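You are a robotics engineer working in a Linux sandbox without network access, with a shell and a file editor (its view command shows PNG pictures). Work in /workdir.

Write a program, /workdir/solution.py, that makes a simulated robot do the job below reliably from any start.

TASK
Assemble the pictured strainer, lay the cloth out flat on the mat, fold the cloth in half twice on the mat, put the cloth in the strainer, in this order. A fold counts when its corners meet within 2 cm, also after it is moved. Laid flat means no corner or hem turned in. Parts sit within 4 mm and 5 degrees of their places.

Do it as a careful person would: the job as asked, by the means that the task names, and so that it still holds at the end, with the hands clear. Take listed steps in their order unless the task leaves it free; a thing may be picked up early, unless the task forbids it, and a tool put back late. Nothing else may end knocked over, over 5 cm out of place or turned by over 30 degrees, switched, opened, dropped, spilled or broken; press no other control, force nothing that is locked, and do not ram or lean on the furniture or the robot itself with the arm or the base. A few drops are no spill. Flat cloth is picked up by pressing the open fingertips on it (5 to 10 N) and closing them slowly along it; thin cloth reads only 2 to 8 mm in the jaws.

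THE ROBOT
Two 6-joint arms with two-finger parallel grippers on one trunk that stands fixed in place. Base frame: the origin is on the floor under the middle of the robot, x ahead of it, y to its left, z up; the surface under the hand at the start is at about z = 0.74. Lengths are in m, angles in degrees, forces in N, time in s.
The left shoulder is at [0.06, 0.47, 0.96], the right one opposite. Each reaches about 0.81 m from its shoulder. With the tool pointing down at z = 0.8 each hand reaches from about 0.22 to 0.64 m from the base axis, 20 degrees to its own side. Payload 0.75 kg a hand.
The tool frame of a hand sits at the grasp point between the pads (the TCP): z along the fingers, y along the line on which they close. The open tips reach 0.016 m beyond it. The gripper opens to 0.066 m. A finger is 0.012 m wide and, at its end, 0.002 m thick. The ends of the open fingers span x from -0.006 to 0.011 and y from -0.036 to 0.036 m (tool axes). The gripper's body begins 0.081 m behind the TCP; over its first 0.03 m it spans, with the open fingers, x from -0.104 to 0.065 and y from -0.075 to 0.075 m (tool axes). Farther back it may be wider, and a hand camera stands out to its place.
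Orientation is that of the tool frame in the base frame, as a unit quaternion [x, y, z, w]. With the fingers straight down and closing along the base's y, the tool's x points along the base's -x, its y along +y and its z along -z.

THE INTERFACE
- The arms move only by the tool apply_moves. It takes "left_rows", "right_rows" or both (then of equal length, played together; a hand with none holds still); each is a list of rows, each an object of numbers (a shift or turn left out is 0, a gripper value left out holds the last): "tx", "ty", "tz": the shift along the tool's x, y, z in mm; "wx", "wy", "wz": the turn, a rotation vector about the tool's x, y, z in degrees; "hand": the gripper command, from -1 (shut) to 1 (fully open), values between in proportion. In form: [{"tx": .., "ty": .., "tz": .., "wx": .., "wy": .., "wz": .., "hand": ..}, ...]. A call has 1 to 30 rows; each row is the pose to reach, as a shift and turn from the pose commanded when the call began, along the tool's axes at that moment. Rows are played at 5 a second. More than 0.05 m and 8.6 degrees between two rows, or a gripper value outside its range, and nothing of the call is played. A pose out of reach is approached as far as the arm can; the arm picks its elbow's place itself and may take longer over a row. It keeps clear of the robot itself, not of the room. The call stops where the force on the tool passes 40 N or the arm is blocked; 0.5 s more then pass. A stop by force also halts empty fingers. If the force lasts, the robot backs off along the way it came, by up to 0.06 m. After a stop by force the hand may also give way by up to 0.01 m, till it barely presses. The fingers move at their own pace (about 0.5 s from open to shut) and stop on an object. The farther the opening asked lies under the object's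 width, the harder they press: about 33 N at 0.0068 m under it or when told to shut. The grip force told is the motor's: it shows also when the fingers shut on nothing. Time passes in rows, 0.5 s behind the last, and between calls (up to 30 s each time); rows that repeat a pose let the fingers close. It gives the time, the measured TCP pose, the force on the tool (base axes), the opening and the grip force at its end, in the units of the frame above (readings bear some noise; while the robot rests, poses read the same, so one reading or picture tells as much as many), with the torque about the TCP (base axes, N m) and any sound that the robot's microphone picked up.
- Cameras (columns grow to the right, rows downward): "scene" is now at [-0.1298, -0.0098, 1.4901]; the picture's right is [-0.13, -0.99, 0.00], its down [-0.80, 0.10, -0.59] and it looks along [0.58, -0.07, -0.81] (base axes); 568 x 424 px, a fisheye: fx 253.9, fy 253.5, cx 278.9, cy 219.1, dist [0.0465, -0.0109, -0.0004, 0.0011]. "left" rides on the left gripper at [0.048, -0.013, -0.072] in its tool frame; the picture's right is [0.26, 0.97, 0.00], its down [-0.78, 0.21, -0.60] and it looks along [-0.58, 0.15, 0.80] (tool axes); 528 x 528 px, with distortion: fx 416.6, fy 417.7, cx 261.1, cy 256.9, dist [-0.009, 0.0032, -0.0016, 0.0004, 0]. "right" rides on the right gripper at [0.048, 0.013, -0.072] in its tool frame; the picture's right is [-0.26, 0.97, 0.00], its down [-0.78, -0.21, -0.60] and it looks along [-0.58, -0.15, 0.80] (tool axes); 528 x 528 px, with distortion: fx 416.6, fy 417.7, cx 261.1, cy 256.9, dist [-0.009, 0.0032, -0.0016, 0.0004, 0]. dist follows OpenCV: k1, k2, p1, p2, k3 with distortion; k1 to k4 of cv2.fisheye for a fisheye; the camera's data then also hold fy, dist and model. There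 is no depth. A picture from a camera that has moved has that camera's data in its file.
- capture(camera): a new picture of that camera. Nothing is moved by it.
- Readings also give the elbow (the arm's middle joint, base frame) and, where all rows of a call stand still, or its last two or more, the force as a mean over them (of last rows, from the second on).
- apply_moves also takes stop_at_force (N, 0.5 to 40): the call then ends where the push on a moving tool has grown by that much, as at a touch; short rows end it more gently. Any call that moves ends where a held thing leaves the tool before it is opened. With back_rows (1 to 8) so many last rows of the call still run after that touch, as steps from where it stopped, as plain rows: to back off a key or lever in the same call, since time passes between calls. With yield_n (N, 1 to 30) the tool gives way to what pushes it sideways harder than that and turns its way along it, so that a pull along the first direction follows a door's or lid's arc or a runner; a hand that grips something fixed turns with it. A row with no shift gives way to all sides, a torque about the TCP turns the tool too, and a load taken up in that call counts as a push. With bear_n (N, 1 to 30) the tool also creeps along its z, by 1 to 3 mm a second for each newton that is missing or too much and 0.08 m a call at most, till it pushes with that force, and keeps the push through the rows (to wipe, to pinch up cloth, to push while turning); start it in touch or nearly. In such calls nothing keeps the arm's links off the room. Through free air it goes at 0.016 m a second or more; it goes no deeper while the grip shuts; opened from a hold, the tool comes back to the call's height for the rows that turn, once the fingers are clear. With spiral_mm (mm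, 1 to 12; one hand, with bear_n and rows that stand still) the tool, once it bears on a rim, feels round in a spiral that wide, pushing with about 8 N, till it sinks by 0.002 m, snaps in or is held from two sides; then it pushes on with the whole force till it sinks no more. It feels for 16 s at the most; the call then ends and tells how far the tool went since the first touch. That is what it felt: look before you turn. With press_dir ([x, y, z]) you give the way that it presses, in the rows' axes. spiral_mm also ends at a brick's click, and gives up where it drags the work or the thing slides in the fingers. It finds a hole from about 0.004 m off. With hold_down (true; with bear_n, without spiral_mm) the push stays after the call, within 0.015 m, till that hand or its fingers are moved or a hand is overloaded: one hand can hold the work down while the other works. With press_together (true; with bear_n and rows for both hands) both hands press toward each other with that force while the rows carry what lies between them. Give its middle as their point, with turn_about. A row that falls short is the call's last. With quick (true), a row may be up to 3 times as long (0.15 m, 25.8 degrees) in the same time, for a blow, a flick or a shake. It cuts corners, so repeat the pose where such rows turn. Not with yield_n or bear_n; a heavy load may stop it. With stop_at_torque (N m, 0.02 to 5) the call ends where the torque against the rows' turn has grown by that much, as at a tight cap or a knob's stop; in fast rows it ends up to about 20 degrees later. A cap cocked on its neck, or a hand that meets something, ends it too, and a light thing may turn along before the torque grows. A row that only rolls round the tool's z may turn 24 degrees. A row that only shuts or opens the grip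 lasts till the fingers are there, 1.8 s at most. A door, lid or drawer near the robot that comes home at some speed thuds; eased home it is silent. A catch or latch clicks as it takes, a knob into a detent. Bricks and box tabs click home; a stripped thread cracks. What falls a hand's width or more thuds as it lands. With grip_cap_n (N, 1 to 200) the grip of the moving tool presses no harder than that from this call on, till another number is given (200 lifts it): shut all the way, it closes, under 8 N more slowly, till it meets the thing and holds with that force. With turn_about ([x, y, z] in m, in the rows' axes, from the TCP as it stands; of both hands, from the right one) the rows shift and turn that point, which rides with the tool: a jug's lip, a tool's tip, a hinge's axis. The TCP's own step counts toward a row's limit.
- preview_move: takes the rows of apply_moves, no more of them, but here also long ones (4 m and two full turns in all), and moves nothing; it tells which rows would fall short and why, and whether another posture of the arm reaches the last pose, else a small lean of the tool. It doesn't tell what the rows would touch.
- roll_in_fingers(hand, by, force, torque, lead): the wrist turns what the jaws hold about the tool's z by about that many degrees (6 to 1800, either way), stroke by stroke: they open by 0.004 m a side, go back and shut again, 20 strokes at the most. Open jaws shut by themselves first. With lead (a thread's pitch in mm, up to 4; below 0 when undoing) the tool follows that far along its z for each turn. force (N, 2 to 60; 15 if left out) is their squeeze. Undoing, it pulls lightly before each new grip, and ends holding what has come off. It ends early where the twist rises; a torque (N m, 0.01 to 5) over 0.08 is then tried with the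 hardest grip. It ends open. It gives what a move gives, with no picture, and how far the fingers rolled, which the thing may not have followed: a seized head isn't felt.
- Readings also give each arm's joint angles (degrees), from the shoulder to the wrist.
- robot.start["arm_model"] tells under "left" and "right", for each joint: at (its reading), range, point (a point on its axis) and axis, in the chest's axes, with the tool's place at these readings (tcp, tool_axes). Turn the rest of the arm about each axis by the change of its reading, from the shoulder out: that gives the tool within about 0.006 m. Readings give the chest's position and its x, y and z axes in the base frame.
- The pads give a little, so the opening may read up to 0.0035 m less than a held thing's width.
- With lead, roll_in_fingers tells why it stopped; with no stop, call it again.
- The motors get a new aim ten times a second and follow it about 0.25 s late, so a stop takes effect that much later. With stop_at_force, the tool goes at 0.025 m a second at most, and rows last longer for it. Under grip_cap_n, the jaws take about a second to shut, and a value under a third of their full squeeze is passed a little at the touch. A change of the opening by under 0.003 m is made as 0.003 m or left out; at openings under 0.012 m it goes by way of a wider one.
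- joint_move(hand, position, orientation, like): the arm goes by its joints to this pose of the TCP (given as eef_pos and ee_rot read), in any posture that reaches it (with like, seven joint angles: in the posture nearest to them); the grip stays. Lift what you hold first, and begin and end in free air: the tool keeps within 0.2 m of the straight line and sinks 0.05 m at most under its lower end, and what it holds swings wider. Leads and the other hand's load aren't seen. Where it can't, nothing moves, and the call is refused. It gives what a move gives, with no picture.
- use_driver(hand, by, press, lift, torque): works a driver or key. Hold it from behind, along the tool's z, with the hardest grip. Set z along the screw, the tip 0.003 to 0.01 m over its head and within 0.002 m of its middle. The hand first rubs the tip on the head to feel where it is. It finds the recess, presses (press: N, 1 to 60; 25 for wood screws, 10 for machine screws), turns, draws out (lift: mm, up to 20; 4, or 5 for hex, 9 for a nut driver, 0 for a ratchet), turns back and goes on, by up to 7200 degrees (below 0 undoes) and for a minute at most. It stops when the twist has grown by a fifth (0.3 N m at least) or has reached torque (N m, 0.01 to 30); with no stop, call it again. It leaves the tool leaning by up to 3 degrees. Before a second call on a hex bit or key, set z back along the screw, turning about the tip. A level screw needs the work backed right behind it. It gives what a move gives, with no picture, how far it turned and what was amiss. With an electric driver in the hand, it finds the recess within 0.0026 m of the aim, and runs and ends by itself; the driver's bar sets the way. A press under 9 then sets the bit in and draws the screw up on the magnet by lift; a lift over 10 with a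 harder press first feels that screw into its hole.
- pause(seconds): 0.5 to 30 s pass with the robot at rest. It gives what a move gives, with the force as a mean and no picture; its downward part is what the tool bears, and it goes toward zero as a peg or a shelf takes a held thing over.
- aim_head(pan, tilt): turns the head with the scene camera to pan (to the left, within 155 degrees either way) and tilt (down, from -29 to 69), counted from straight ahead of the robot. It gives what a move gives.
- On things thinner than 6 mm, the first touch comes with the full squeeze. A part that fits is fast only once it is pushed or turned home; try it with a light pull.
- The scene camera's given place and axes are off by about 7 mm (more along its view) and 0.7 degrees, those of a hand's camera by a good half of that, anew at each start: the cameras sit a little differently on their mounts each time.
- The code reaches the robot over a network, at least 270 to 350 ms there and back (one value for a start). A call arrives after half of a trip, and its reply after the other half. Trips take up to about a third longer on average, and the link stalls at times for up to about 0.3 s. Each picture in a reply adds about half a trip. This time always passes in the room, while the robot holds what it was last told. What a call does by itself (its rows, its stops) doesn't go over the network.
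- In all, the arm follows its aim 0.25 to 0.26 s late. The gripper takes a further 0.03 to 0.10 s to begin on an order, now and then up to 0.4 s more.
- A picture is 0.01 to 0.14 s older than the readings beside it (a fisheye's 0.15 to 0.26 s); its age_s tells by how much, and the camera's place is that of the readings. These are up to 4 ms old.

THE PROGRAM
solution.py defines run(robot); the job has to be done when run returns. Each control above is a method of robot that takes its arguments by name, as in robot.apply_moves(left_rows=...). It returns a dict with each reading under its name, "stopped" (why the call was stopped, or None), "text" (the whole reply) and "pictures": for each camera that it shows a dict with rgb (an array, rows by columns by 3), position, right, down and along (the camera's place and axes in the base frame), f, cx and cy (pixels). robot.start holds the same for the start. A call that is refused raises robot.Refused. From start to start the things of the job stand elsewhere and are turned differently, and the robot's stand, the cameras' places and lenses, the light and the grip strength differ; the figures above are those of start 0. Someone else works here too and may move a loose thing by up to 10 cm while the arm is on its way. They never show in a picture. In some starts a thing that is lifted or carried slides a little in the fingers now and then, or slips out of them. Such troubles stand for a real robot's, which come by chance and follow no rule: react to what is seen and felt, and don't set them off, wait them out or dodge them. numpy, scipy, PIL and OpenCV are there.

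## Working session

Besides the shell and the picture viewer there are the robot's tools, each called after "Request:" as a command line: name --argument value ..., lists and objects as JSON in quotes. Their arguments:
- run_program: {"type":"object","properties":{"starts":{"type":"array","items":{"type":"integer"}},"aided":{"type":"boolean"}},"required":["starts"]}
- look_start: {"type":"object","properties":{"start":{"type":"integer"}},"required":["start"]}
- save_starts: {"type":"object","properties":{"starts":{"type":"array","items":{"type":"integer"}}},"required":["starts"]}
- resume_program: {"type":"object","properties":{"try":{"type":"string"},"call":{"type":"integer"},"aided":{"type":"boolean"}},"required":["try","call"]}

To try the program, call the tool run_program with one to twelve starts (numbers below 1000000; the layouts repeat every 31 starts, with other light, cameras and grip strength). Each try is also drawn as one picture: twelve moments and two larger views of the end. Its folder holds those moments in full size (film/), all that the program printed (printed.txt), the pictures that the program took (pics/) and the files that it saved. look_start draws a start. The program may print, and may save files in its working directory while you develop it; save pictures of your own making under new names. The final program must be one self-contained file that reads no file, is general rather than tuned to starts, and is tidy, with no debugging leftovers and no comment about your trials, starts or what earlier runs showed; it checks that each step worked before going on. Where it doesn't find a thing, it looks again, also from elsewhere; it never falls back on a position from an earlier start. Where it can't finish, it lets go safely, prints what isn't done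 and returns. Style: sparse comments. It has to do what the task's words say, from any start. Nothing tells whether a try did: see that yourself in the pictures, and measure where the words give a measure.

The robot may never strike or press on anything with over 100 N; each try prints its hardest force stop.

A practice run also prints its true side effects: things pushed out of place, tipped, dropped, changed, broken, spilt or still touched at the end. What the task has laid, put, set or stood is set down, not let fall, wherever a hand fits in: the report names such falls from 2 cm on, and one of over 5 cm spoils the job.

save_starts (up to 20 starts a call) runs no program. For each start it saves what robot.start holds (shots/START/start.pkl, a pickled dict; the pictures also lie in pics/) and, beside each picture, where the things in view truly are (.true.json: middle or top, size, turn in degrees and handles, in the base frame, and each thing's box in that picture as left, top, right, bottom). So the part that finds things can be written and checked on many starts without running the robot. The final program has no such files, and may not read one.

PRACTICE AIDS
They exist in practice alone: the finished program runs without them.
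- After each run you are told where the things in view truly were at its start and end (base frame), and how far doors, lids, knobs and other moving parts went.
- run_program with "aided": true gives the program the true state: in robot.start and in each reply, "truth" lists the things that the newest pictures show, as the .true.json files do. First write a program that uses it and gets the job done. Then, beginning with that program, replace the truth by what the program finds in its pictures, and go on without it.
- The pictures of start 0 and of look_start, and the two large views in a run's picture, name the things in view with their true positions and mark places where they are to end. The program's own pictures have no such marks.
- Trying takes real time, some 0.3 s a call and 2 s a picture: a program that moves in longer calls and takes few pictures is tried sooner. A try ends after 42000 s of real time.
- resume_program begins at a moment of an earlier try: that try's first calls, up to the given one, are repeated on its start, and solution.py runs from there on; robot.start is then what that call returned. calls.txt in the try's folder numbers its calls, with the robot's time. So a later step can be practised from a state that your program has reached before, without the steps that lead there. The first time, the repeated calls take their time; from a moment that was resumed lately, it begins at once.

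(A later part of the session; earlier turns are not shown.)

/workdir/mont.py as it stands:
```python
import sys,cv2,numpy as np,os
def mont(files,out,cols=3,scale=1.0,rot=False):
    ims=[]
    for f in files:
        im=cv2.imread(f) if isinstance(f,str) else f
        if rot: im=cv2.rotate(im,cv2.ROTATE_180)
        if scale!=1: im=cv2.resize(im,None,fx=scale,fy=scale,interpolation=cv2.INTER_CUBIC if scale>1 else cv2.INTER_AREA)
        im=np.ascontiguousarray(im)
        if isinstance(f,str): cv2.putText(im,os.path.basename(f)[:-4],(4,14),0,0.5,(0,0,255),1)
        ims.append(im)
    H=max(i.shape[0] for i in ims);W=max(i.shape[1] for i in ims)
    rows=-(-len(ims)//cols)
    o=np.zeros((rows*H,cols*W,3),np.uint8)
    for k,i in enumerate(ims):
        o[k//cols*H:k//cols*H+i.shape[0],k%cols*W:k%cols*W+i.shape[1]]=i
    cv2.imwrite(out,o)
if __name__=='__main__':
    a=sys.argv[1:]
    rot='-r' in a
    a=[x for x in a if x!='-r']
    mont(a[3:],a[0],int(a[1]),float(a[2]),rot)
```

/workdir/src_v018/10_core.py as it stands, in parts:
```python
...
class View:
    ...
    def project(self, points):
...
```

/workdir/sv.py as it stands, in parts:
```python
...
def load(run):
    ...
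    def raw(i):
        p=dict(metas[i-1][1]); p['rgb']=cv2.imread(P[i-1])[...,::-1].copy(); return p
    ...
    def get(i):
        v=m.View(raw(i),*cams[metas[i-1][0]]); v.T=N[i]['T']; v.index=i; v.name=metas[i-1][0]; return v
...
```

View /workdir/v/a.png

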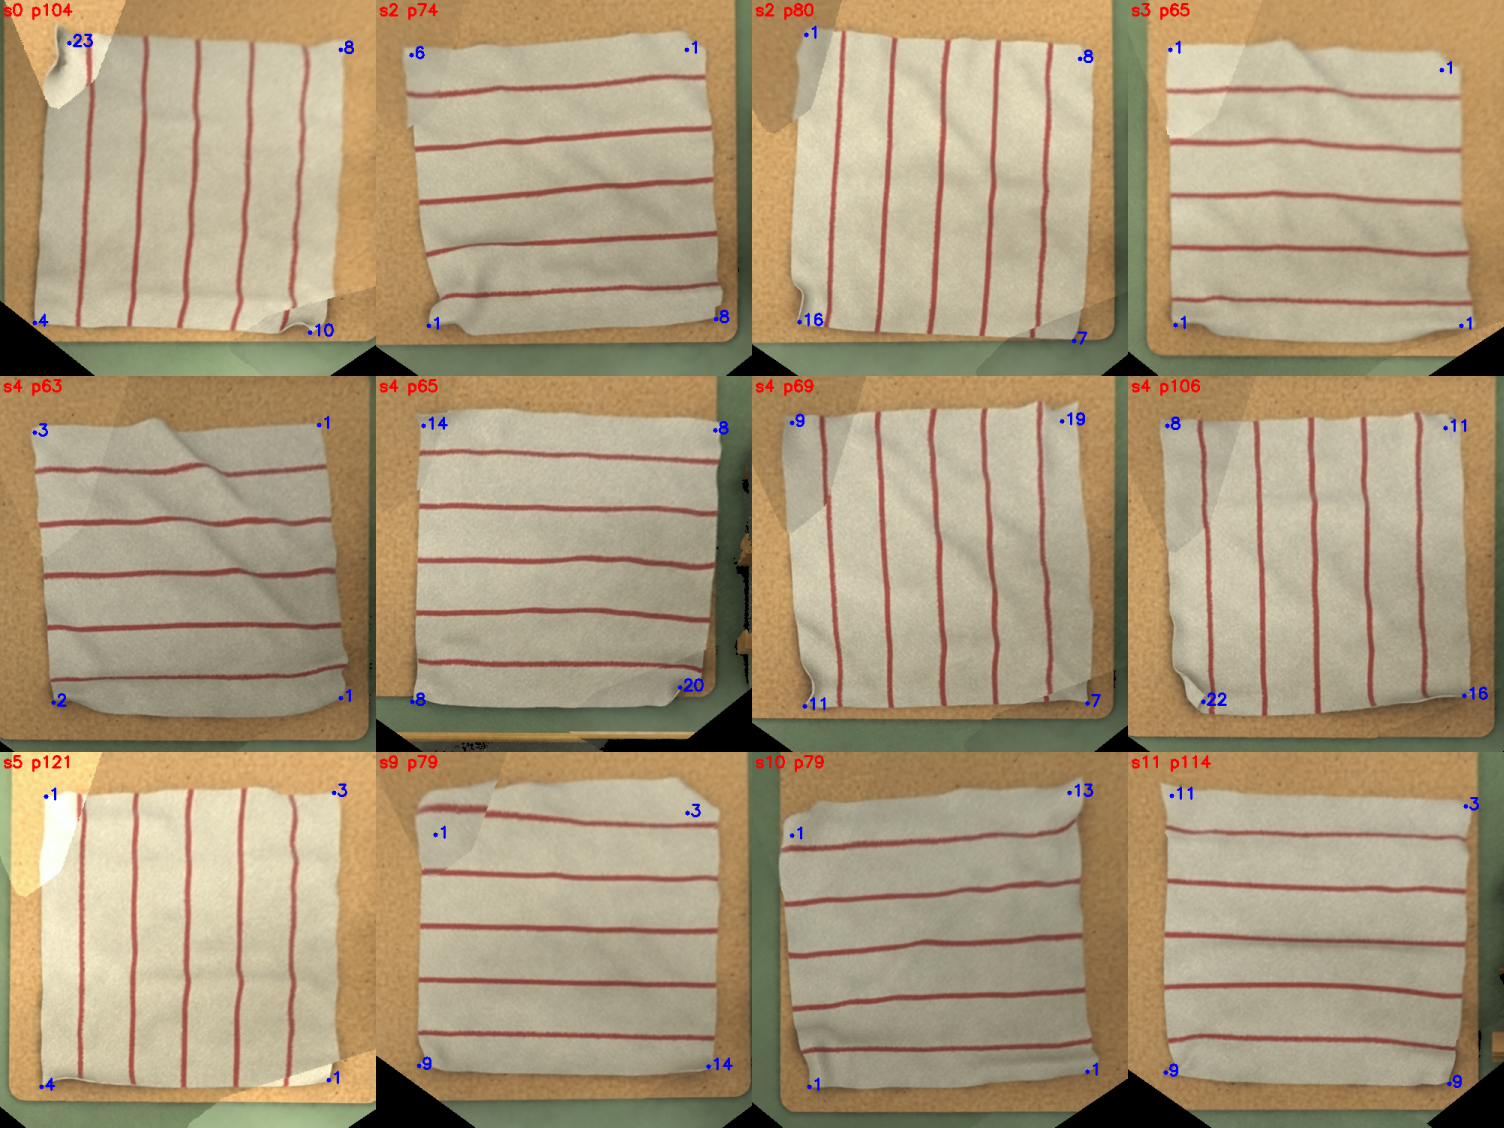

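```bash
cd /workdir && for s in 0 2 4 6 8 11; do echo == $s; awk '/FLAT/{f=1} /STATE/{f=0} f' runs/019_start$s/dbg.txt | grep -v "pressed\|^\[[0-9]* [0-9]*s p[0-9]*\] \[" | sed -e 's/array//g; s/np.float64//g' | cut -c1-215 | sed -e "s/most \([0-9]*\) .*/most \1/" ; done
```

```text
== 0
[547 1070s p104] FLAT open 0.96 top 0.767 [[302, 147, 4], [292, -110, 10], [556, -139, 8], [563, 114, 23]] sides [257 266 254 264]
[547 1070s p104] VARIANT 0 0 {'hem': 0, 'hem_release': 1, 'way': 180, 'opening': 0.04, 'release': 0, 'two': 0, 'two_opening': 0.05, 'two_press': 10, 'two_release': 0, 'stow': 0}
[547 1070s p104] fold plan 1.5858 [('left', ([0.4399, 0.0652]), 1), ('right', ([ 0.4333, -0.1546]), 1)] 180.0
[555 1089s p104] pinched [('left', 0.0023, ([-1.1,  1.4,  1.6])), ('right', 0.0018, ([ 0.6, -0.7,  0.9]))] [40, 40]
[555 1089s p104] gathered open 0.85 gaps [([-232, 29, 1], 10), ([-233, 39, -19], 4)] most 363
[560 1097s p106] lifted open 0.11 gaps [([-7, 28, -28], 3), ([-19, 31, -1], 16)] most 289
[562 1102s p107] laid open 0.49 gaps [([15, 28, -1], 8), ([-3, 33, -22], 1)] most 287
[563 1103s p107] opened open 0.51 gaps [([15, 28, -2], 8), ([-3, 34, -23], 1)] most 286
[568 1113s p109] FOLD1 open 0.51 gaps [([15, 28, -2], 8), ([-3, 34, -23], 1)] most 286
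[568 1113s p109] shape True 0.524 [276. 135. 284. 136.] 0.0127
[568 1113s p109] fold plan 7.1642 [('right', ([ 0.4352, -0.0719]), 0), ('left', ([ 0.3355, -0.0766]), 0)] -87.3452
[575 1138s p109] pinched [('right', 0.0088, ([1.5, 0.3, 1.2])), ('left', 0.0023, ([-0.6,  1.2,  1. ]))] [50, 50]
[575 1138s p109] gathered open 0.43 gaps [([0, 246, -11], 1), ([-10, 183, 21], 24)] most 246
[580 1147s p111] lifted open 0.1 gaps [([12, 31, -4], 7), ([-2, 30, 12], 45)] most 61
[582 1153s p112] laid open 0.23 gaps [([9, 19, 7], 11), ([-4, -6, 31], 38)] most 45
[583 1154s p112] opened open 0.25 gaps [([11, 15, 11], 13), ([-6, -6, 29], 36)] most 43
[589 1165s p114] FOLD2 open 0.25 gaps [([11, 16, 10], 11), ([-7, -4, 30], 37)] most 44
[589 1165s p114] shape True 0.2696 [132. 133. 154. 143.] 0.0074
[589 1165s p114] stow 3 [ 0.38  -0.02   0.744]
[589 1165s p114] fold plan 0.4319 [('right', ([ 0.3911, -0.0063]), 0)] -87.3452
[596 1187s p114] pinched [('right', 0.0062, ([-0.3,  1.9,  3.2]))] [66]
[596 1187s p114] gathered open 0.18 gaps [([7, 20, -23], 4), ([-8, 9, -8], 1)] most 31
[600 1193s p115] lifted open 0.14 gaps [([4, 7, -35], 26), ([-10, 10, -14], 25)] most 37
[602 1196s p116] laid open 0.17 gaps [([6, 15, -22], 1), ([-8, 11, -7], 1)] most 31
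[603 1199s p116] opened open 0.22 gaps [([7, 17, -21], 1), ([-7, -7, -2], 1)] most 37
[607 1205s p118] MOVED open 0.22 gaps [([5, 19, -19], 1), ([-7, -9, 0], 1)] most 40
[607 1205s p118] shape True 0.2299 [132. 156. 105. 134.] 0.0162
[607 1205s p118] stow 1 [ 0.38  -0.02   0.744]
[607 1205s p118] fold plan 1.219 [('right', ([ 0.3207, -0.0855]), 0)] -133.6726
[613 1225s p118] pinched [('right', 0.0031, ([-1.2, -2.3, -0.2]))] [56]
[613 1225s p118] gathered open 0.21 gaps [([-2, 30, 0], 1), ([3, 17, 23], 24)] most 41
[617 1234s p119] lifted open 0.12 gaps [([-16, 15, -7], 76), ([21, 28, 35], 117)] most 51
[619 1240s p120] laid open 0.2 gaps [([-8, 36, 1], 2), ([5, 13, 24], 25)] most 43
[620 1242s p120] opened open 0.22 gaps [([-9, 35, 0], 1), ([1, 11, 28], 29)] most 42
[624 1248s p122] MOVED open 0.22 gaps [([-9, 35, 0], 1), ([1, 11, 28], 29)] most 42
[624 1248s p122] shape True 0.2257 [109. 138. 136. 136.] 0.026
[624 1248s p122] stow 2 [ 0.4047 -0.3732  0.802 ]
[624 1248s p122] fold plan 1.2485 [('right', ([0.4339, 0.0231]), 0)] -133.6726
[631 1270s p122] pinched [('right', 0.0029, ([-2.1,  1.9, -0.2]))] [56]
[631 1270s p122] gathered open 0.21 gaps [([-10, -13, -3], 12), ([16, -7, -39], 1)] most 42
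[635 1283s p123] lifted open 0.15 gaps [([-10, -11, -5], 290), ([19, 65, -59], 27)] most 273
[637 1289s p124] laid open 0.37 gaps [([-10, -12, -1], 79), ([79, 58, 19], 78)] most 246
[638 1291s p124] opened open 0.41 gaps [([38, 23, 3], 85), ([80, 58, 19], 78)] most 306
[643 1297s p126] STOWED open 0.41 gaps [] most 306
[643 1297s p126] shape True 0.504
[644 1300s p126] cpu 106.8969
== 2
[405 791s p80] FLAT open 0.98 top 0.76 [[283, -139, 7], [300, 118, 16], [568, 111, 1], [546, -144, 8]] sides [257 269 256 263]
[405 791s p80] VARIANT 2 0 {'hem': 0, 'hem_release': 1, 'way': 0, 'opening': 0.04, 'release': 0, 'two': 0, 'two_opening': 0.05, 'two_press': 15, 'two_release': 2, 'stow': 0}
[405 791s p80] fold plan 1.4133 [('left', ([0.4347, 0.1431]), 4), ('right', ([ 0.4167, -0.0696]), 4)] 0.0
[412 816s p80] pinched [('left', 0.0022, ([-0.7,  0.1,  1.1])), ('right', 0.0022, ([ 0.9, -0.5,  1.1]))] [40, 40]
[412 816s p80] gathered open 0.87 gaps [([-237, 6, 15], 16), ([-231, 7, -1], 7)] most 360
[417 824s p82] lifted open 0.1 gaps [([-35, -17, 4], 15), ([-26, -8, -7], 12)] most 266
[419 829s p83] laid open 0.49 gaps [([-2, -12, 12], 21), ([-17, -13, 6], 7)] most 272
[420 830s p83] opened open 0.52 gaps [([-3, -13, 12], 21), ([-18, -12, 6], 7)] most 271
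[425 839s p85] FOLD1 open 0.52 gaps [([-3, -13, 12], 21), ([-18, -12, 6], 7)] most 271
[425 839s p85] shape True 0.544 [275. 143. 280. 141.] 0.0087
[425 839s p85] fold plan 5.4196 [('right', ([0.3174, 0.0382]), 0), ('left', ([0.4233, 0.0387]), 0)] -89.781
[429 852s p85] STOPPED right hand out of reach, approached as far as the arm can: row 5 (row 5: the arm would meet the robot's body; short by 0.005 m and 1.0 degrees)
[430 854s p85] opened open 0.52 gaps [([-6, -271, -2], 7), ([15, -246, -20], 1)] most 271
[437 864s p87] FOLD2 open 0.52 gaps [([-6, -271, -2], 7), ([15, -246, -20], 1)] most 271
[437 864s p87] shape False 0.5357 [277. 141. 275. 141.] 0.009
== 4
[357 640s p69] FLAT open 0.96 top 0.763 [[289, -150, 7], [286, 114, 11], [550, 126, 9], [552, -126, 19]] sides [264 264 252 265]
[357 640s p69] VARIANT 4 0 {'hem': 0, 'hem_release': 1, 'way': 180, 'opening': 0.05, 'release': 3, 'two': 0, 'two_opening': 0.066, 'two_press': 4, 'two_release': 1, 'stow': 0}
[357 640s p69] fold plan 1.5185 [('left', ([0.4206, 0.1391]), -2), ('right', ([ 0.4282, -0.0732]), -2)] 180.0
[364 663s p69] pinched [('left', 0.002, ([-0.9, -2.2,  2.9])), ('right', 0.0024, ([-0.6,  0.4,  0.6]))] [50, 50]
[364 663s p69] gathered open 0.79 gaps [([-196, -37, -12], 8), ([-222, -26, 1], 10)] most 348
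[369 670s p71] lifted open 0.12 gaps [([-42, -21, -9], 24), ([-41, -7, -17], 12)] most 273
[371 674s p72] laid open 0.43 gaps [([11, -27, -24], 3), ([4, -6, -9], 14)] most 274
[372 676s p72] opened open 0.5 gaps [([11, -28, -24], 3), ([4, -6, -9], 14)] most 274
[377 684s p74] FOLD1 open 0.5 gaps [([11, -28, -24], 3), ([4, -6, -9], 14)] most 274
[377 684s p74] shape True 0.5282 [277. 134. 284. 140.] 0.0107
[377 684s p74] fold plan 5.507 [('left', ([0.4291, 0.0319]), 0), ('right', ([0.328 , 0.0307]), 0)] -89.3116
[383 704s p74] pinched [('left', 0.0041, ([-0.1,  0.2,  2.3])), ('right', 0.0036, ([-0.6,  0.8,  2. ]))] [66, 66]
[383 704s p74] gathered open 0.41 gaps [([11, 195, -6], 20), ([8, 219, 9], 10)] most 224
[388 710s p76] lifted open 0.09 gaps [([6, 64, -6], 20), ([1, 28, 12], 13)] most 64
[390 715s p77] laid open 0.22 gaps [([16, 35, 20], 21), ([5, 0, 8], 14)] most 43
[391 716s p77] opened open 0.22 gaps [([15, 36, 20], 21), ([6, -1, 8], 13)] most 43
[400 735s p81] FOLD2 open 0.27 gaps [([17, 34, 18], 19), ([5, 0, 10], 12)] most 42
[400 735s p81] shape True 0.279 [139. 137. 140. 154.] 0.0109
[400 735s p81] stow 2 [ 0.38  -0.02   0.744]
[400 735s p81] fold plan 1.293 [('right', ([ 0.4503, -0.0029]), 0)] -134.6558
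[407 755s p81] pinched [('right', 0.0029, ([-2.2,  1.7,  0.7]))] [56]
[407 755s p81] gathered open 0.25 gaps [([-7, -29, -10], 1), ([-6, -9, 6], 25)] most 40
[411 762s p82] lifted open 0.14 gaps [([64, -13, -198], 1), ([-8, -11, 1], 209)] most 219
[413 767s p83] laid open 0.21 gaps [([127, 102, -11], 10), ([-5, -8, 6], 34)] most 166
[414 769s p83] opened open 0.23 gaps [([111, 136, -3], 23), ([-3, 10, -1], 43)] most 203
[422 779s p87] MOVED open 0.24 gaps [([162, 126, -10], 15), ([-54, 32, -11], 34)] most 217
[422 779s p87] shape True 0.2544 [112. 207.  79. 208.] 0.0331
[422 779s p87] stow 0 [ 0.38  -0.02   0.744]
[422 779s p87] fold plan 1.8029 [('right', ([ 0.2916, -0.1064]), 0)] -89.3116
[428 794s p87] pinched [('right', 0.0028, ([0.2, 2.3, 1. ]))] [56]
[428 794s p87] gathered open 0.21 gaps [([-125, -149, 31], 46), ([-11, -4, 11], 40)] most 210
[432 801s p88] lifted open 0.18 gaps [([-104, -21, 158], 159), ([-3, -2, 14], 161)] most 204
[434 805s p89] laid open 0.23 gaps [([-96, -134, 49], 50), ([-6, -5, 14], 48)] most 173
[435 807s p89] opened open 0.25 gaps [([-104, -167, 25], 26), ([-11, -7, 22], 43)] most 198
[440 813s p91] MOVED open 0.26 gaps [([-122, -168, 16], 17), ([-8, -9, 27], 44)] most 208
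[440 813s p91] shape True 0.2639 [244. 106. 203. 114.] 0.0657
== 6
[635 1131s p115] FLAT open 0.97 top 0.759 [[574, 138, 3], [309, 130, 1], [315, -141, 8], [583, -135, 2]] sides [265 271 268 273]
[635 1131s p115] VARIANT 6 0 {'hem': 1, 'hem_release': 2, 'way': 180, 'opening': 0.04, 'release': 2, 'two': 0, 'two_opening': 0.066, 'two_press': 6, 'two_release': 0, 'stow': 0}
[635 1131s p115] fold plan 1.5201 [('left', ([0.4434, 0.0681]), -1), ('right', ([ 0.4494, -0.1588]), -1)] 180.0
[643 1151s p115] pinched [('left', 0.0024, ([-2. ,  1.8,  0.6])), ('right', 0.0021, ([ 0.3, -1.1,  0.2]))] [40, 40]
[643 1151s p115] gathered open 0.89 gaps [([-240, -12, 4], 6), ([-237, -8, 1], 3)] most 366
[648 1159s p117] lifted open 0.09 gaps [([-17, -7, -3], 12), ([-8, 2, 0], 15)] most 274
[650 1164s p118] laid open 0.48 gaps [([3, -4, -7], 6), ([-6, 2, -7], 1)] most 274
[651 1166s p118] opened open 0.49 gaps [([3, -5, -9], 4), ([-6, 2, -7], 1)] most 276
[656 1176s p120] FOLD1 open 0.49 gaps [([3, -5, -9], 4), ([-6, 2, -7], 1)] most 276
[656 1176s p120] shape True 0.5255 [276. 143. 276. 131.] 0.01
[656 1176s p120] fold plan 7.3789 [('right', ([ 0.4357, -0.0708]), 0), ('left', ([ 0.3352, -0.068 ]), 0)] -91.5727
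[663 1202s p120] pinched [('right', 0.0051, ([0.9, 1.1, 0.8])), ('left', 0.005, ([2.2, 0.2, 1.3]))] [66, 66]
[663 1202s p120] gathered open 0.38 gaps [([4, 208, -4], 1), ([15, 201, -6], 7)] most 208
[668 1211s p122] lifted open 0.08 gaps [([-3, 12, 6], 20), ([16, 38, 9], 23)] most 42
[670 1217s p123] laid open 0.22 gaps [([-6, 9, 0], 1), ([1, 23, 5], 6)] most 23
[671 1219s p123] opened open 0.25 gaps [([-6, 11, 0], 2), ([0, 27, 6], 7)] most 27
[677 1234s p125] FOLD2 open 0.26 gaps [([-5, 11, 0], 2), ([0, 26, 6], 7)] most 26
[677 1234s p125] shape True 0.274 [146. 140. 134. 142.] 0.0092
[677 1234s p125] stow 0 [ 0.38  -0.02   0.744]
[677 1234s p125] fold plan 0.797 [('right', ([ 0.3741, -0.0767]), 0)] -91.5727
[683 1247s p125] pinched [('right', 0.0074, ([-0.6,  1.4,  2.4]))] [56]
[683 1247s p125] gathered open 0.22 gaps [([-3, -27, -5], 1), ([3, -12, 0], 1)] most 27
[687 1255s p126] lifted open 0.1 gaps [([-35, -54, -15], 26), ([-1, -17, 6], 39)] most 66
[689 1260s p127] laid open 0.22 gaps [([-28, -39, -8], 1), ([5, -14, 0], 1)] most 48
[690 1262s p127] opened open 0.25 gaps [([-26, -39, -6], 1), ([6, -13, 0], 1)] most 47
[695 1269s p129] MOVED open 0.25 gaps [([-26, -39, -5], 1), ([5, -13, 0], 1)] most 47
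[695 1269s p129] shape True 0.2704 [147. 137. 127. 148.] 0.0148
[695 1269s p129] stow 4 [ 0.38  -0.02   0.744]
[695 1269s p129] fold plan 0.909 [('right', ([ 0.3682, -0.0395]), 0)] -91.5727
[700 1280s p129] pinched [('right', 0.0074, ([ 5.4, -6.1,  1.6]))] [50]
[700 1280s p129] gathered open 0.24 gaps [([-16, -40, -2], 1), ([7, -10, 0], 1)] most 43
[704 1288s p130] lifted open 0.09 gaps [([-37, -12, -17], 15), ([2, 1, -8], 11)] most 42
[706 1293s p131] laid open 0.21 gaps [([-27, -28, -12], 1), ([-3, -21, -4], 1)] most 40
[707 1294s p131] opened open 0.23 gaps [([-27, -29, -12], 1), ([-3, -22, -4], 1)] most 41
[712 1302s p133] MOVED open 0.23 gaps [([-27, -29, -12], 1), ([-3, -22, -4], 1)] most 41
[712 1302s p133] shape True 0.2467 [119. 138. 136. 143.] 0.0064
[712 1302s p133] stow 3 [ 0.409  -0.3673  0.802 ]
[712 1302s p133] fold plan 0.4654 [('right', ([ 0.3925, -0.0076]), 0)] -91.5727
[718 1315s p133] pinched [('right', 0.0055, ([ 1.5, -1.3,  3.1]))] [66]
[718 1315s p133] gathered open 0.16 gaps [([17, 28, 2], 3), ([0, 3, 12], 13)] most 38
[722 1326s p134] lifted open 0.12 gaps [([14, 26, -9], 119), ([-1, 15, 12], 128)] most 38
[724 1329s p135] laid open 0.15 gaps [([7, 34, -1], 62), ([-1, 27, 15], 74)] most 40
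[725 1345s p135] opened open 0.2 gaps [([16, 37, -1], 59), ([11, 27, 8], 67)] most 44
[730 1352s p137] STOWED open 0.21 gaps [] most 44
[730 1352s p137] shape True 0.4283
[731 1355s p137] cpu 94.9541
== 8
[488 711s p94] FLAT open 0.97 top 0.758 [[566, 126, 1], [557, -148, 1], [293, -130, 5], [292, 140, 5]] sides [274 265 270 274]
[488 711s p94] VARIANT 8 0 {'hem': 1, 'hem_release': 2, 'way': 0, 'opening': 0.04, 'release': 1, 'two': 0, 'two_opening': 0.04, 'two_press': 10, 'two_release': 2, 'stow': 0}
[488 711s p94] fold plan 1.455 [('left', ([0.4324, 0.0603]), 0), ('right', ([ 0.4293, -0.1632]), 0)] 0.0
[495 727s p94] pinched [('left', 0.0019, ([-1. ,  0.2,  0.6])), ('right', 0.0019, ([-0.6,  0.3,  0.8]))] [40, 40]
[495 727s p94] gathered open 0.89 gaps [([-243, 13, 3], 4), ([-240, 11, 6], 7)] most 371
[500 736s p96] lifted open 0.09 gaps [([-23, 5, 1], 12), ([-7, 5, -1], 13)] most 280
[502 740s p97] laid open 0.48 gaps [([-4, 5, 2], 3), ([-6, 4, 5], 7)] most 282
[503 742s p97] opened open 0.51 gaps [([-5, 5, 2], 3), ([-6, 5, 5], 7)] most 281
[508 751s p99] FOLD1 open 0.51 gaps [([-5, 5, 2], 3), ([-5, 4, 6], 8)] most 281
[508 751s p99] shape True 0.5512 [281. 141. 280. 140.] 0.0144
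[508 751s p99] fold plan 6.5407 [('left', ([ 0.3183, -0.0699]), 0), ('right', ([ 0.4225, -0.0749]), 0)] -92.7624
[511 763s p99] STOPPED left hand out of reach, approached as far as the arm can: row 1 (row 1: the arm would meet the robot's body; short by 0.006 m and 1.0 degrees)
[512 764s p99] STOPPED left hand out of reach, approached as far as the arm can: row 2 (row 2: the arm would meet the robot's body; short by 0.004 m and 0.0 degrees)
[513 766s p99] STOPPED left hand out of reach, approached as far as the arm can: row 1 (row 1: the arm would meet the robot's body; short by 0.004 m and 1.0 degrees)
[513 766s p99] opened open 0.51 gaps [([-6, -276, 1], 2), ([-6, -277, 5], 8)] most 281
[521 778s p101] FOLD2 open 0.51 gaps [([-6, -276, 1], 2), ([-6, -277, 5], 8)] most 281
[521 778s p101] shape False 0.5493 [282. 143. 274. 143.] 0.0112
== 11
[583 920s p104] FLAT open 0.98 top 0.756 [[554, 124, 4], [289, 111, 4], [292, -159, 5], [563, -151, 1]] sides [265 270 271 275]
[583 920s p104] VARIANT 11 0 {'hem': 2, 'hem_release': 2, 'way': 0, 'opening': 0.05, 'release': 2, 'two': 2, 'two_opening': 0.04, 'two_press': 6, 'two_release': 1, 'stow': 0}
[583 920s p104] fold plan 1.4881 [('left', ([0.4226, 0.1477]), -1), ('right', ([ 0.4272, -0.0774]), -1)] 0.0
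[591 942s p104] STOPPED stopped in row 4 (right hand): the held thing left the tool; the commanded pose is now the measured one
[591 942s p104] pinched [('left', 0.0108, ([-3.5,  2.2,  0.9])), ('right', 0.0099, ([-0.4, -1.3,  1.5]))] [50, 50]
[592 943s p104] opened open 0.92 gaps [([-262, -15, 3], 4), ([-237, -16, 1], 4)] most 373
[599 954s p106] FOLD1 open 0.93 gaps [([-263, -15, 4], 5), ([-237, -15, 1], 4)] most 373
[599 954s p106] shape False 0.9927 [270. 269. 281. 253.] 0.0138
[653 1095s p114] FLAT open 0.96 top 0.756 [[310, 117, 9], [568, 111, 11], [558, -164, 3], [299, -148, 9]] sides [258 275 260 265]
[653 1095s p114] VARIANT 11 1 {'hem': 1, 'hem_release': 0, 'way': 180, 'opening': 0.05, 'release': 2, 'two': 0, 'two_opening': 0.066, 'two_press': 6, 'two_release': 1, 'stow': 0}
[653 1095s p114] fold plan 1.4335 [('left', ([0.4398, 0.1482]), 2), ('right', ([ 0.4299, -0.0797]), 2)] 180.0
[660 1115s p114] pinched [('left', 0.0025, ([1.3, 0.9, 1. ])), ('right', 0.003, ([-0.3, -0.6,  1.6]))] [50, 50]
[660 1115s p114] gathered open 0.84 gaps [([-236, -1, -2], 8), ([-210, 4, 9], 10)] most 352
[665 1122s p116] lifted open 0.13 gaps [([-52, -19, -21], 5), ([-72, 2, 11], 38)] most 278
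[667 1127s p117] laid open 0.47 gaps [([25, -16, -14], 1), ([-26, -9, -6], 5)] most 281
[668 1128s p117] opened open 0.48 gaps [([26, -17, -14], 1), ([-26, -10, -6], 5)] most 283
[673 1136s p119] FOLD1 open 0.51 gaps [([25, -11, -14], 1), ([-3, -4, -8], 3)] most 278
[673 1136s p119] shape True 0.5221 [267. 117. 306. 154.] 0.0216
[673 1136s p119] fold plan 5.9799 [('left', ([0.4326, 0.0343]), 0), ('right', ([0.3346, 0.0347]), 0)] -90.2416
[680 1164s p119] pinched [('left', 0.0044, ([0.7, 1.8, 0.6])), ('right', 0.0053, ([0.6, 0.5, 1. ]))] [66, 66]
[680 1164s p119] gathered open 0.4 gaps [([29, 217, 4], 15), ([60, 206, -3], 1)] most 223
[685 1183s p121] lifted open 0.12 gaps [([31, 67, 24], 30), ([65, 43, 35], 36)] most 85
[687 1188s p122] STOPPED right hand out of reach, approached as far as the arm can: row 14 (row 14: the arm would meet the robot's body; short by 0.012 m and 1.0 degrees)
[688 1190s p122] opened open 0.23 gaps [([50, -4, 12], 13), ([75, -26, 1], 2)] most 82
[696 1203s p124] FOLD2 open 0.29 gaps [([49, -3, 13], 14), ([74, -25, 1], 2)] most 81
[696 1203s p124] shape False 0.2862 [145. 150. 119. 178.] 0.0312
```

```bash
cd /workdir && python3 pv.py 4 0.72 -r 019_start6:116~129 && grep "gathered\|lifted\|laid\|opened\|FOLD\|MOVED" runs/019_start6/dbg.txt | tail -25 | head -15 | sed -e 's/gaps.*most//'
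```

```text
[630 1119s p113] opened open 0.95 top 0.771 [[575, 138, 2], [323, 126, 27], [316, -140, 7], [583, -135, 2]] sides [253 267 267 273]
[643 1151s p115] gathered open 0.89  366 [[561, 139, 2], [324, 131, 3], [329, -145, 6], [569, -133, 2]]
[648 1159s p117] lifted open 0.09  274 [[482, 109, 15], [474, 111, 15], [478, -163, 12], [494, -156, 15]]
[650 1164s p118] laid open 0.48  274 [[450, 109, 8], [444, 111, 1], [446, -163, 6], [442, -159, 13]]
[651 1166s p118] opened open 0.49  276 [[449, 110, 8], [443, 112, 1], [446, -164, 4], [442, -159, 13]]
[656 1176s p120] FOLD1 open 0.49  276 [[449, 110, 8], [443, 112, 1], [446, -164, 4], [442, -159, 13]]
[663 1202s p120] gathered open 0.38  208 [[455, 77, 7], [448, 81, 1], [445, -127, 5], [440, -124, 13]]
[668 1211s p122] lifted open 0.08  42 [[450, 143, 23], [444, 133, 20], [447, 121, 14], [434, 105, 14]]
[670 1217s p123] laid open 0.22  23 [[443, 95, 6], [442, 92, 1], [448, 83, 1], [443, 72, 1]]
[671 1219s p123] opened open 0.25  27 [[450, 85, 7], [452, 79, 2], [458, 68, 2], [451, 58, 1]]
[677 1234s p125] FOLD2 open 0.26  26 [[452, 82, 7], [454, 77, 2], [459, 66, 2], [452, 56, 1]]
[683 1247s p125] gathered open 0.22  27 [[459, 50, 6], [461, 45, 1], [464, 33, 1], [456, 23, 1]]
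[687 1255s p126] lifted open 0.1  66 [[470, 133, 41], [465, 105, 33], [464, 88, 39], [434, 79, 26]]
[689 1260s p127] laid open 0.22  48 [[469, 74, 9], [470, 62, 1], [475, 48, 1], [441, 35, 1]]
[690 1262s p127] opened open 0.25  47 [[468, 74, 7], [469, 63, 1], [475, 50, 1], [441, 35, 1]]
```

View /workdir/v/a.png

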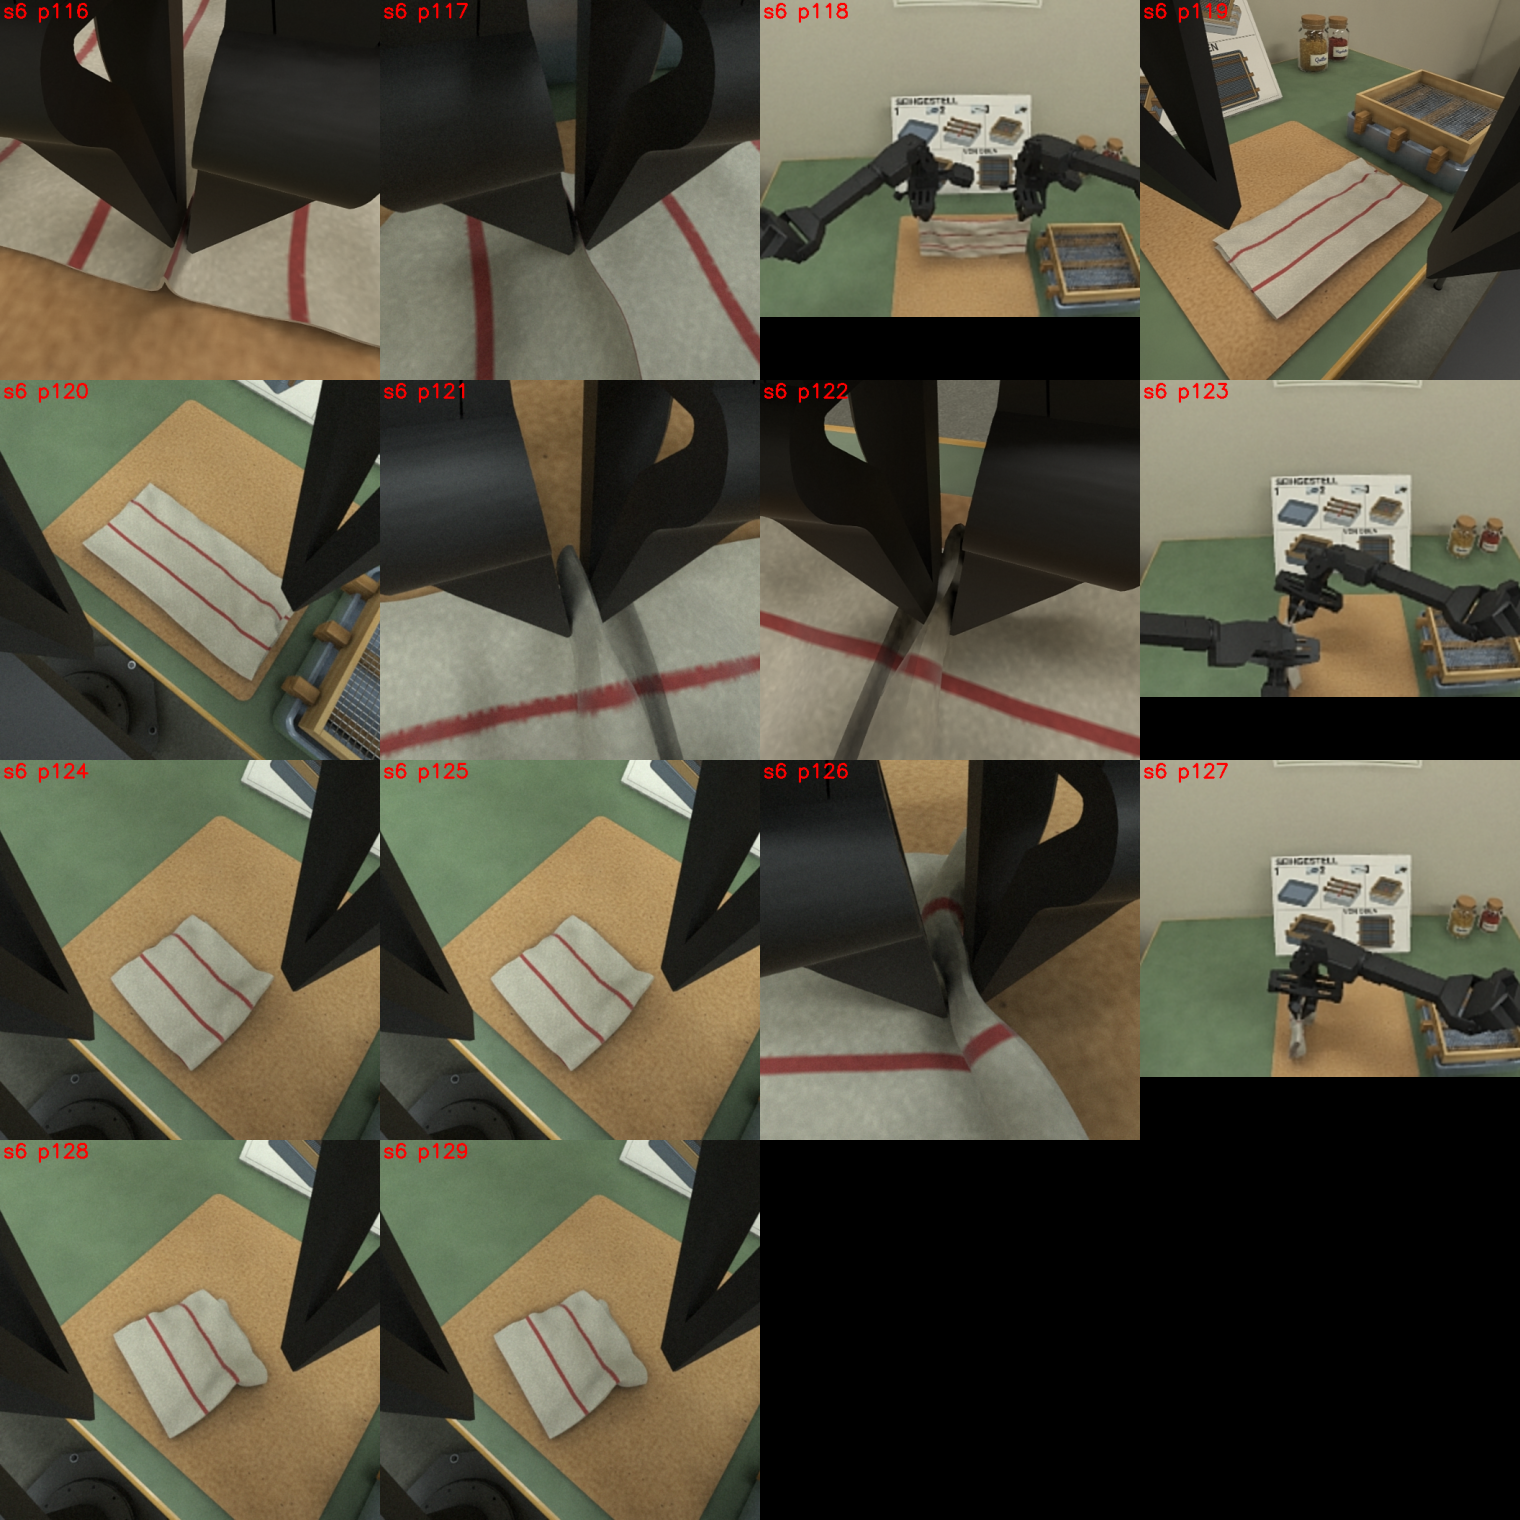

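```bash
cd /workdir && cat > an15.py <<'EOF'
import pickle,sys,numpy as np
run,a,b=sys.argv[1],int(sys.argv[2]),int(sys.argv[3])
start,calls,notes=pickle.load(open(f'runs/{run}/log.pkl','rb'))
calls=[c for c in calls if not isinstance(c[2],str)]
for i in range(a,b+1):
    r=calls[i-1][2]; t=[x for x in r.get('truth') or [] if x['name']=='cloth']
    if t: print(i,calls[i-1][0][:7],round(r.get('time_s',0),1),t[0]['lies_open'],t[0]['top_z'],(np.round((np.array(t[0]['own_corners'])-[0,0,.744])*1000)).astype(int).tolist())
print({k:v for k,v in t[0].items()})
EOF
python3 an15.py 019_start4 308 322; python3 an15.py 019_start0 541 555 | cut -c1-150
```

```text
308 apply_m 530.7 0.83 0.777 [[335, 144, 32], [530, 164, 14], [552, -107, 8], [354, -95, 3]]
309 apply_m 533.5 0.96 0.764 [[272, 158, 8], [530, 149, 14], [527, -123, 8], [287, -92, 20]]
310 apply_m 535.7 0.96 0.764 [[272, 158, 8], [530, 149, 14], [527, -123, 8], [287, -92, 20]]
311 apply_m 537.1 0.96 0.764 [[272, 158, 8], [530, 149, 14], [527, -123, 8], [287, -92, 20]]
312 capture 0 0.96 0.764 [[272, 158, 8], [530, 149, 14], [527, -123, 8], [287, -92, 20]]
313 capture 0 0.96 0.764 [[272, 158, 8], [530, 149, 14], [527, -123, 8], [287, -92, 20]]
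314 apply_m 545.0 0.96 0.764 [[272, 158, 8], [530, 149, 14], [527, -123, 8], [287, -92, 20]]
315 apply_m 547.4 0.96 0.764 [[272, 158, 8], [530, 149, 14], [527, -123, 8], [287, -92, 20]]
316 apply_m 549.0 0.96 0.764 [[272, 158, 8], [530, 149, 14], [527, -123, 8], [287, -92, 20]]
317 apply_m 551.0 0.96 0.764 [[272, 158, 8], [530, 149, 14], [527, -123, 8], [287, -92, 20]]
318 apply_m 552.0 0.96 0.764 [[272, 158, 8], [530, 149, 14], [527, -123, 8], [287, -92, 20]]
319 apply_m 553.4 0.96 0.764 [[274, 161, 5], [530, 148, 14], [527, -123, 8], [287, -92, 20]]
320 apply_m 554.6 0.96 0.764 [[274, 155, 11], [530, 148, 14], [527, -123, 8], [287, -92, 20]]
321 apply_m 556.5 0.91 0.765 [[294, 168, 10], [498, 149, 14], [532, -116, 8], [283, -88, 21]]
322 apply_m 558.0 0.92 0.765 [[286, 168, 6], [498, 149, 14], [532, -116, 8], [284, -88, 21]]
{'name': 'cloth', 'centre': [0.403, 0.023, 0.747], 'corners': [[0.292, -0.104, 0.745], [0.532, -0.116, 0.752], [0.498, 0.153, 0.744], [0.286, 0.168, 0.75]], 'top_z': 0.765, 'own_corners': [[0.286, 0.168, 0.75], [0.498, 0.149, 0.758], [0.532, -0.116, 0.752], [0.284, -0.088, 0.765]], 'lies_open': 0.92}
541 apply_m 1052.7 0.89 0.77 [[326, 94, 12], [326, -159, 23], [555, -187, 9], [558, 64, 22]]
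542 apply_m 1056.3 0.95 0.77 [[306, 91, 26], [303, -156, 20], [555, -187, 9], [558, 64, 23]]
543 apply_m 1059.0 0.96 0.767 [[296, 97, 4], [286, -160, 10], [550, -189, 8], [557, 64, 23]]
544 apply_m 1068.8 0.96 0.767 [[296, 97, 4], [286, -160, 10], [550, -189, 8], [557, 64, 23]]
545 apply_m 1070.2 0.96 0.767 [[296, 97, 4], [286, -160, 10], [550, -189, 8], [557, 64, 23]]
546 capture 0 0.96 0.767 [[296, 97, 4], [286, -160, 10], [550, -189, 8], [557, 64, 23]]
547 capture 0 0.96 0.767 [[296, 97, 4], [286, -160, 10], [550, -189, 8], [557, 64, 23]]
548 apply_m 1076.5 0.96 0.767 [[296, 97, 4], [286, -160, 10], [550, -189, 8], [557, 64, 23]]
549 apply_m 1078.3 0.96 0.767 [[296, 97, 4], [286, -160, 10], [550, -189, 8], [557, 64, 23]]
550 apply_m 1080.4 0.96 0.767 [[296, 97, 4], [286, -160, 10], [550, -189, 8], [557, 64, 23]]
551 apply_m 1081.7 0.96 0.767 [[296, 97, 4], [286, -160, 10], [550, -189, 8], [557, 64, 23]]
552 apply_m 1082.9 0.96 0.767 [[296, 97, 4], [286, -160, 10], [550, -189, 8], [557, 64, 23]]
553 apply_m 1084.5 0.96 0.767 [[296, 97, 4], [286, -160, 10], [550, -189, 8], [557, 64, 23]]
554 apply_m 1085.9 0.95 0.767 [[296, 97, 4], [286, -160, 10], [550, -189, 8], [557, 63, 23]]
555 apply_m 1088.7 0.85 0.767 [[313, 99, 4], [300, -162, 10], [532, -191, 9], [546, 60, 23]]
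{'name': 'cloth', 'centre': [0.423, -0.048, 0.747], 'corners': [[0.309, -0.173, 0.756], [0.532, -0.191, 0.753], [0.546, 0.06, 0.767], [0.313, 0.099, 0
```

```bash
cd /workdir && cat > zc.py <<'EOF'
"""zc.py cols RUN:p:corner ... : close-ups of true corners in the pictures of the sight that ends with picture p"""
import sv,sys,cv2,numpy as np
from mont import mont
m=sv.m; ims=[]
for spec in sys.argv[2:]:
    run,p,ks=spec.split(':'); mat,get,S=sv.load(run)
    i,vs,centre,c=[s for s in S if s[0]<=int(p)][-1]
    for k in ks:
        q=c[int(k)]
        for j in vs:
            v=get(j); u=v.project(q[None])[0] if not isinstance(v.project(q[None]),tuple) else v.project(q[None])[0][0]
            im=cv2.getRectSubPix(np.ascontiguousarray(v.raw[...,::-1]),(90,90),(float(u[0]),float(u[1])))
            im=cv2.resize(im,None,fx=3,fy=3,interpolation=cv2.INTER_CUBIC); cv2.circle(im,(135,135),3,(255,0,0),-1); im=cv2.rotate(im,cv2.ROTATE_180)
            cv2.putText(im,f'{run[4:].replace("start","s")} p{j} c{k} z{int(1000*(q[2]-m.MAT_TOP))}',(4,16),0,0.55,(0,0,255),2); ims.append(im)
mont(ims,'/workdir/v/a.png',int(sys.argv[1]),1.0)
EOF
grep -n "def project" -A12 src/10_core.py | head -20; python3 zc.py 6 019_start0:104:13 019_start4:106:01 019_start4:65:13 019_start4:69:3 019_start2:80:1 019_start10:79:0 019_start9:79:03 019_start11:114:1; grep "STATE\|HEM\|CORNER" runs/019_start0/dbg.txt | tail -14 | cut -c1-130
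```

```text
158:    def project(self, points):
159-        X = (np.asarray(points, float) - self.eye) @ self.T[:3, :3]
160-        d = self.dist
161-        if self.fisheye:
162-            r = np.hypot(X[..., 0], X[..., 1]) + 1e-12
163-            t = np.arctan2(r, X[..., 2])
164-            gain = t * np.polyval([d[3], d[2], d[1], d[0], 1], t * t) / r
165-            return X[..., :2] * gain[..., None] * self.f + self.c
166-        z = np.maximum(X[..., 2], 1e-3)
167-        x, y = X[..., 0] / z, X[..., 1] / z
168-        r2 = np.minimum(x * x + y * y, 2)
169-        k = np.polyval([d[4], d[1], d[0], 1], r2)
170-        u = x * k + 2 * d[2] * x * y + d[3] * (r2 + 2 * x * x)
[411 725s p84] HEM 0 2
[428 766s p86] STATE open 0.85 top 0.767 [[326, -123, 3], [324, 131, 23], [563, 115, 3], [515, -144, 4]] sides [255 240 263 190]
[428 766s p86] CORNER left [0.5644 0.0673 0.745 ] 2.3477 off 1 3.6139
[456 831s p89] STATE open 0.5 top 0.769 [[531, -134, 1], [419, 58, 25], [557, 208, -3], [379, 58, 19]] sides [224 206 234 246]
[456 831s p89] CORNER left [0.3797 0.0006 0.745 ] 8.2461 off 9 0.4715
[477 880s p94] STATE open 0.46 top 0.789 [[286, 197, -3], [517, 188, -3], [368, 268, 0], [434, 401, 10]] sides [231 169 149 253]
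[477 880s p94] HEM 1 0
[493 921s p96] STATE open 0.76 top 0.774 [[307, -114, 5], [560, -84, 4], [503, 163, 1], [312, 135, 4]] sides [255 254 193 249]
[493 921s p96] HEM 2 1
[511 970s p98] STATE open 0.85 top 0.764 [[364, 141, 1], [293, -89, 1], [552, -126, 3], [543, 131, 18]] sides [241 262 258 180]
[511 970s p98] HEM 3 2
[530 1015s p102] STATE open 0.89 top 0.767 [[465, 175, 6], [500, -87, 7], [234, -120, -2], [255, 94, -3]] sides [264 268 215 225]
[530 1015s p102] HEM 0 1
[547 1070s p104] STATE open 0.96 top 0.767 [[302, 147, 4], [292, -110, 10], [556, -139, 8], [563, 114, 23]] sides [257 266 254 264
```

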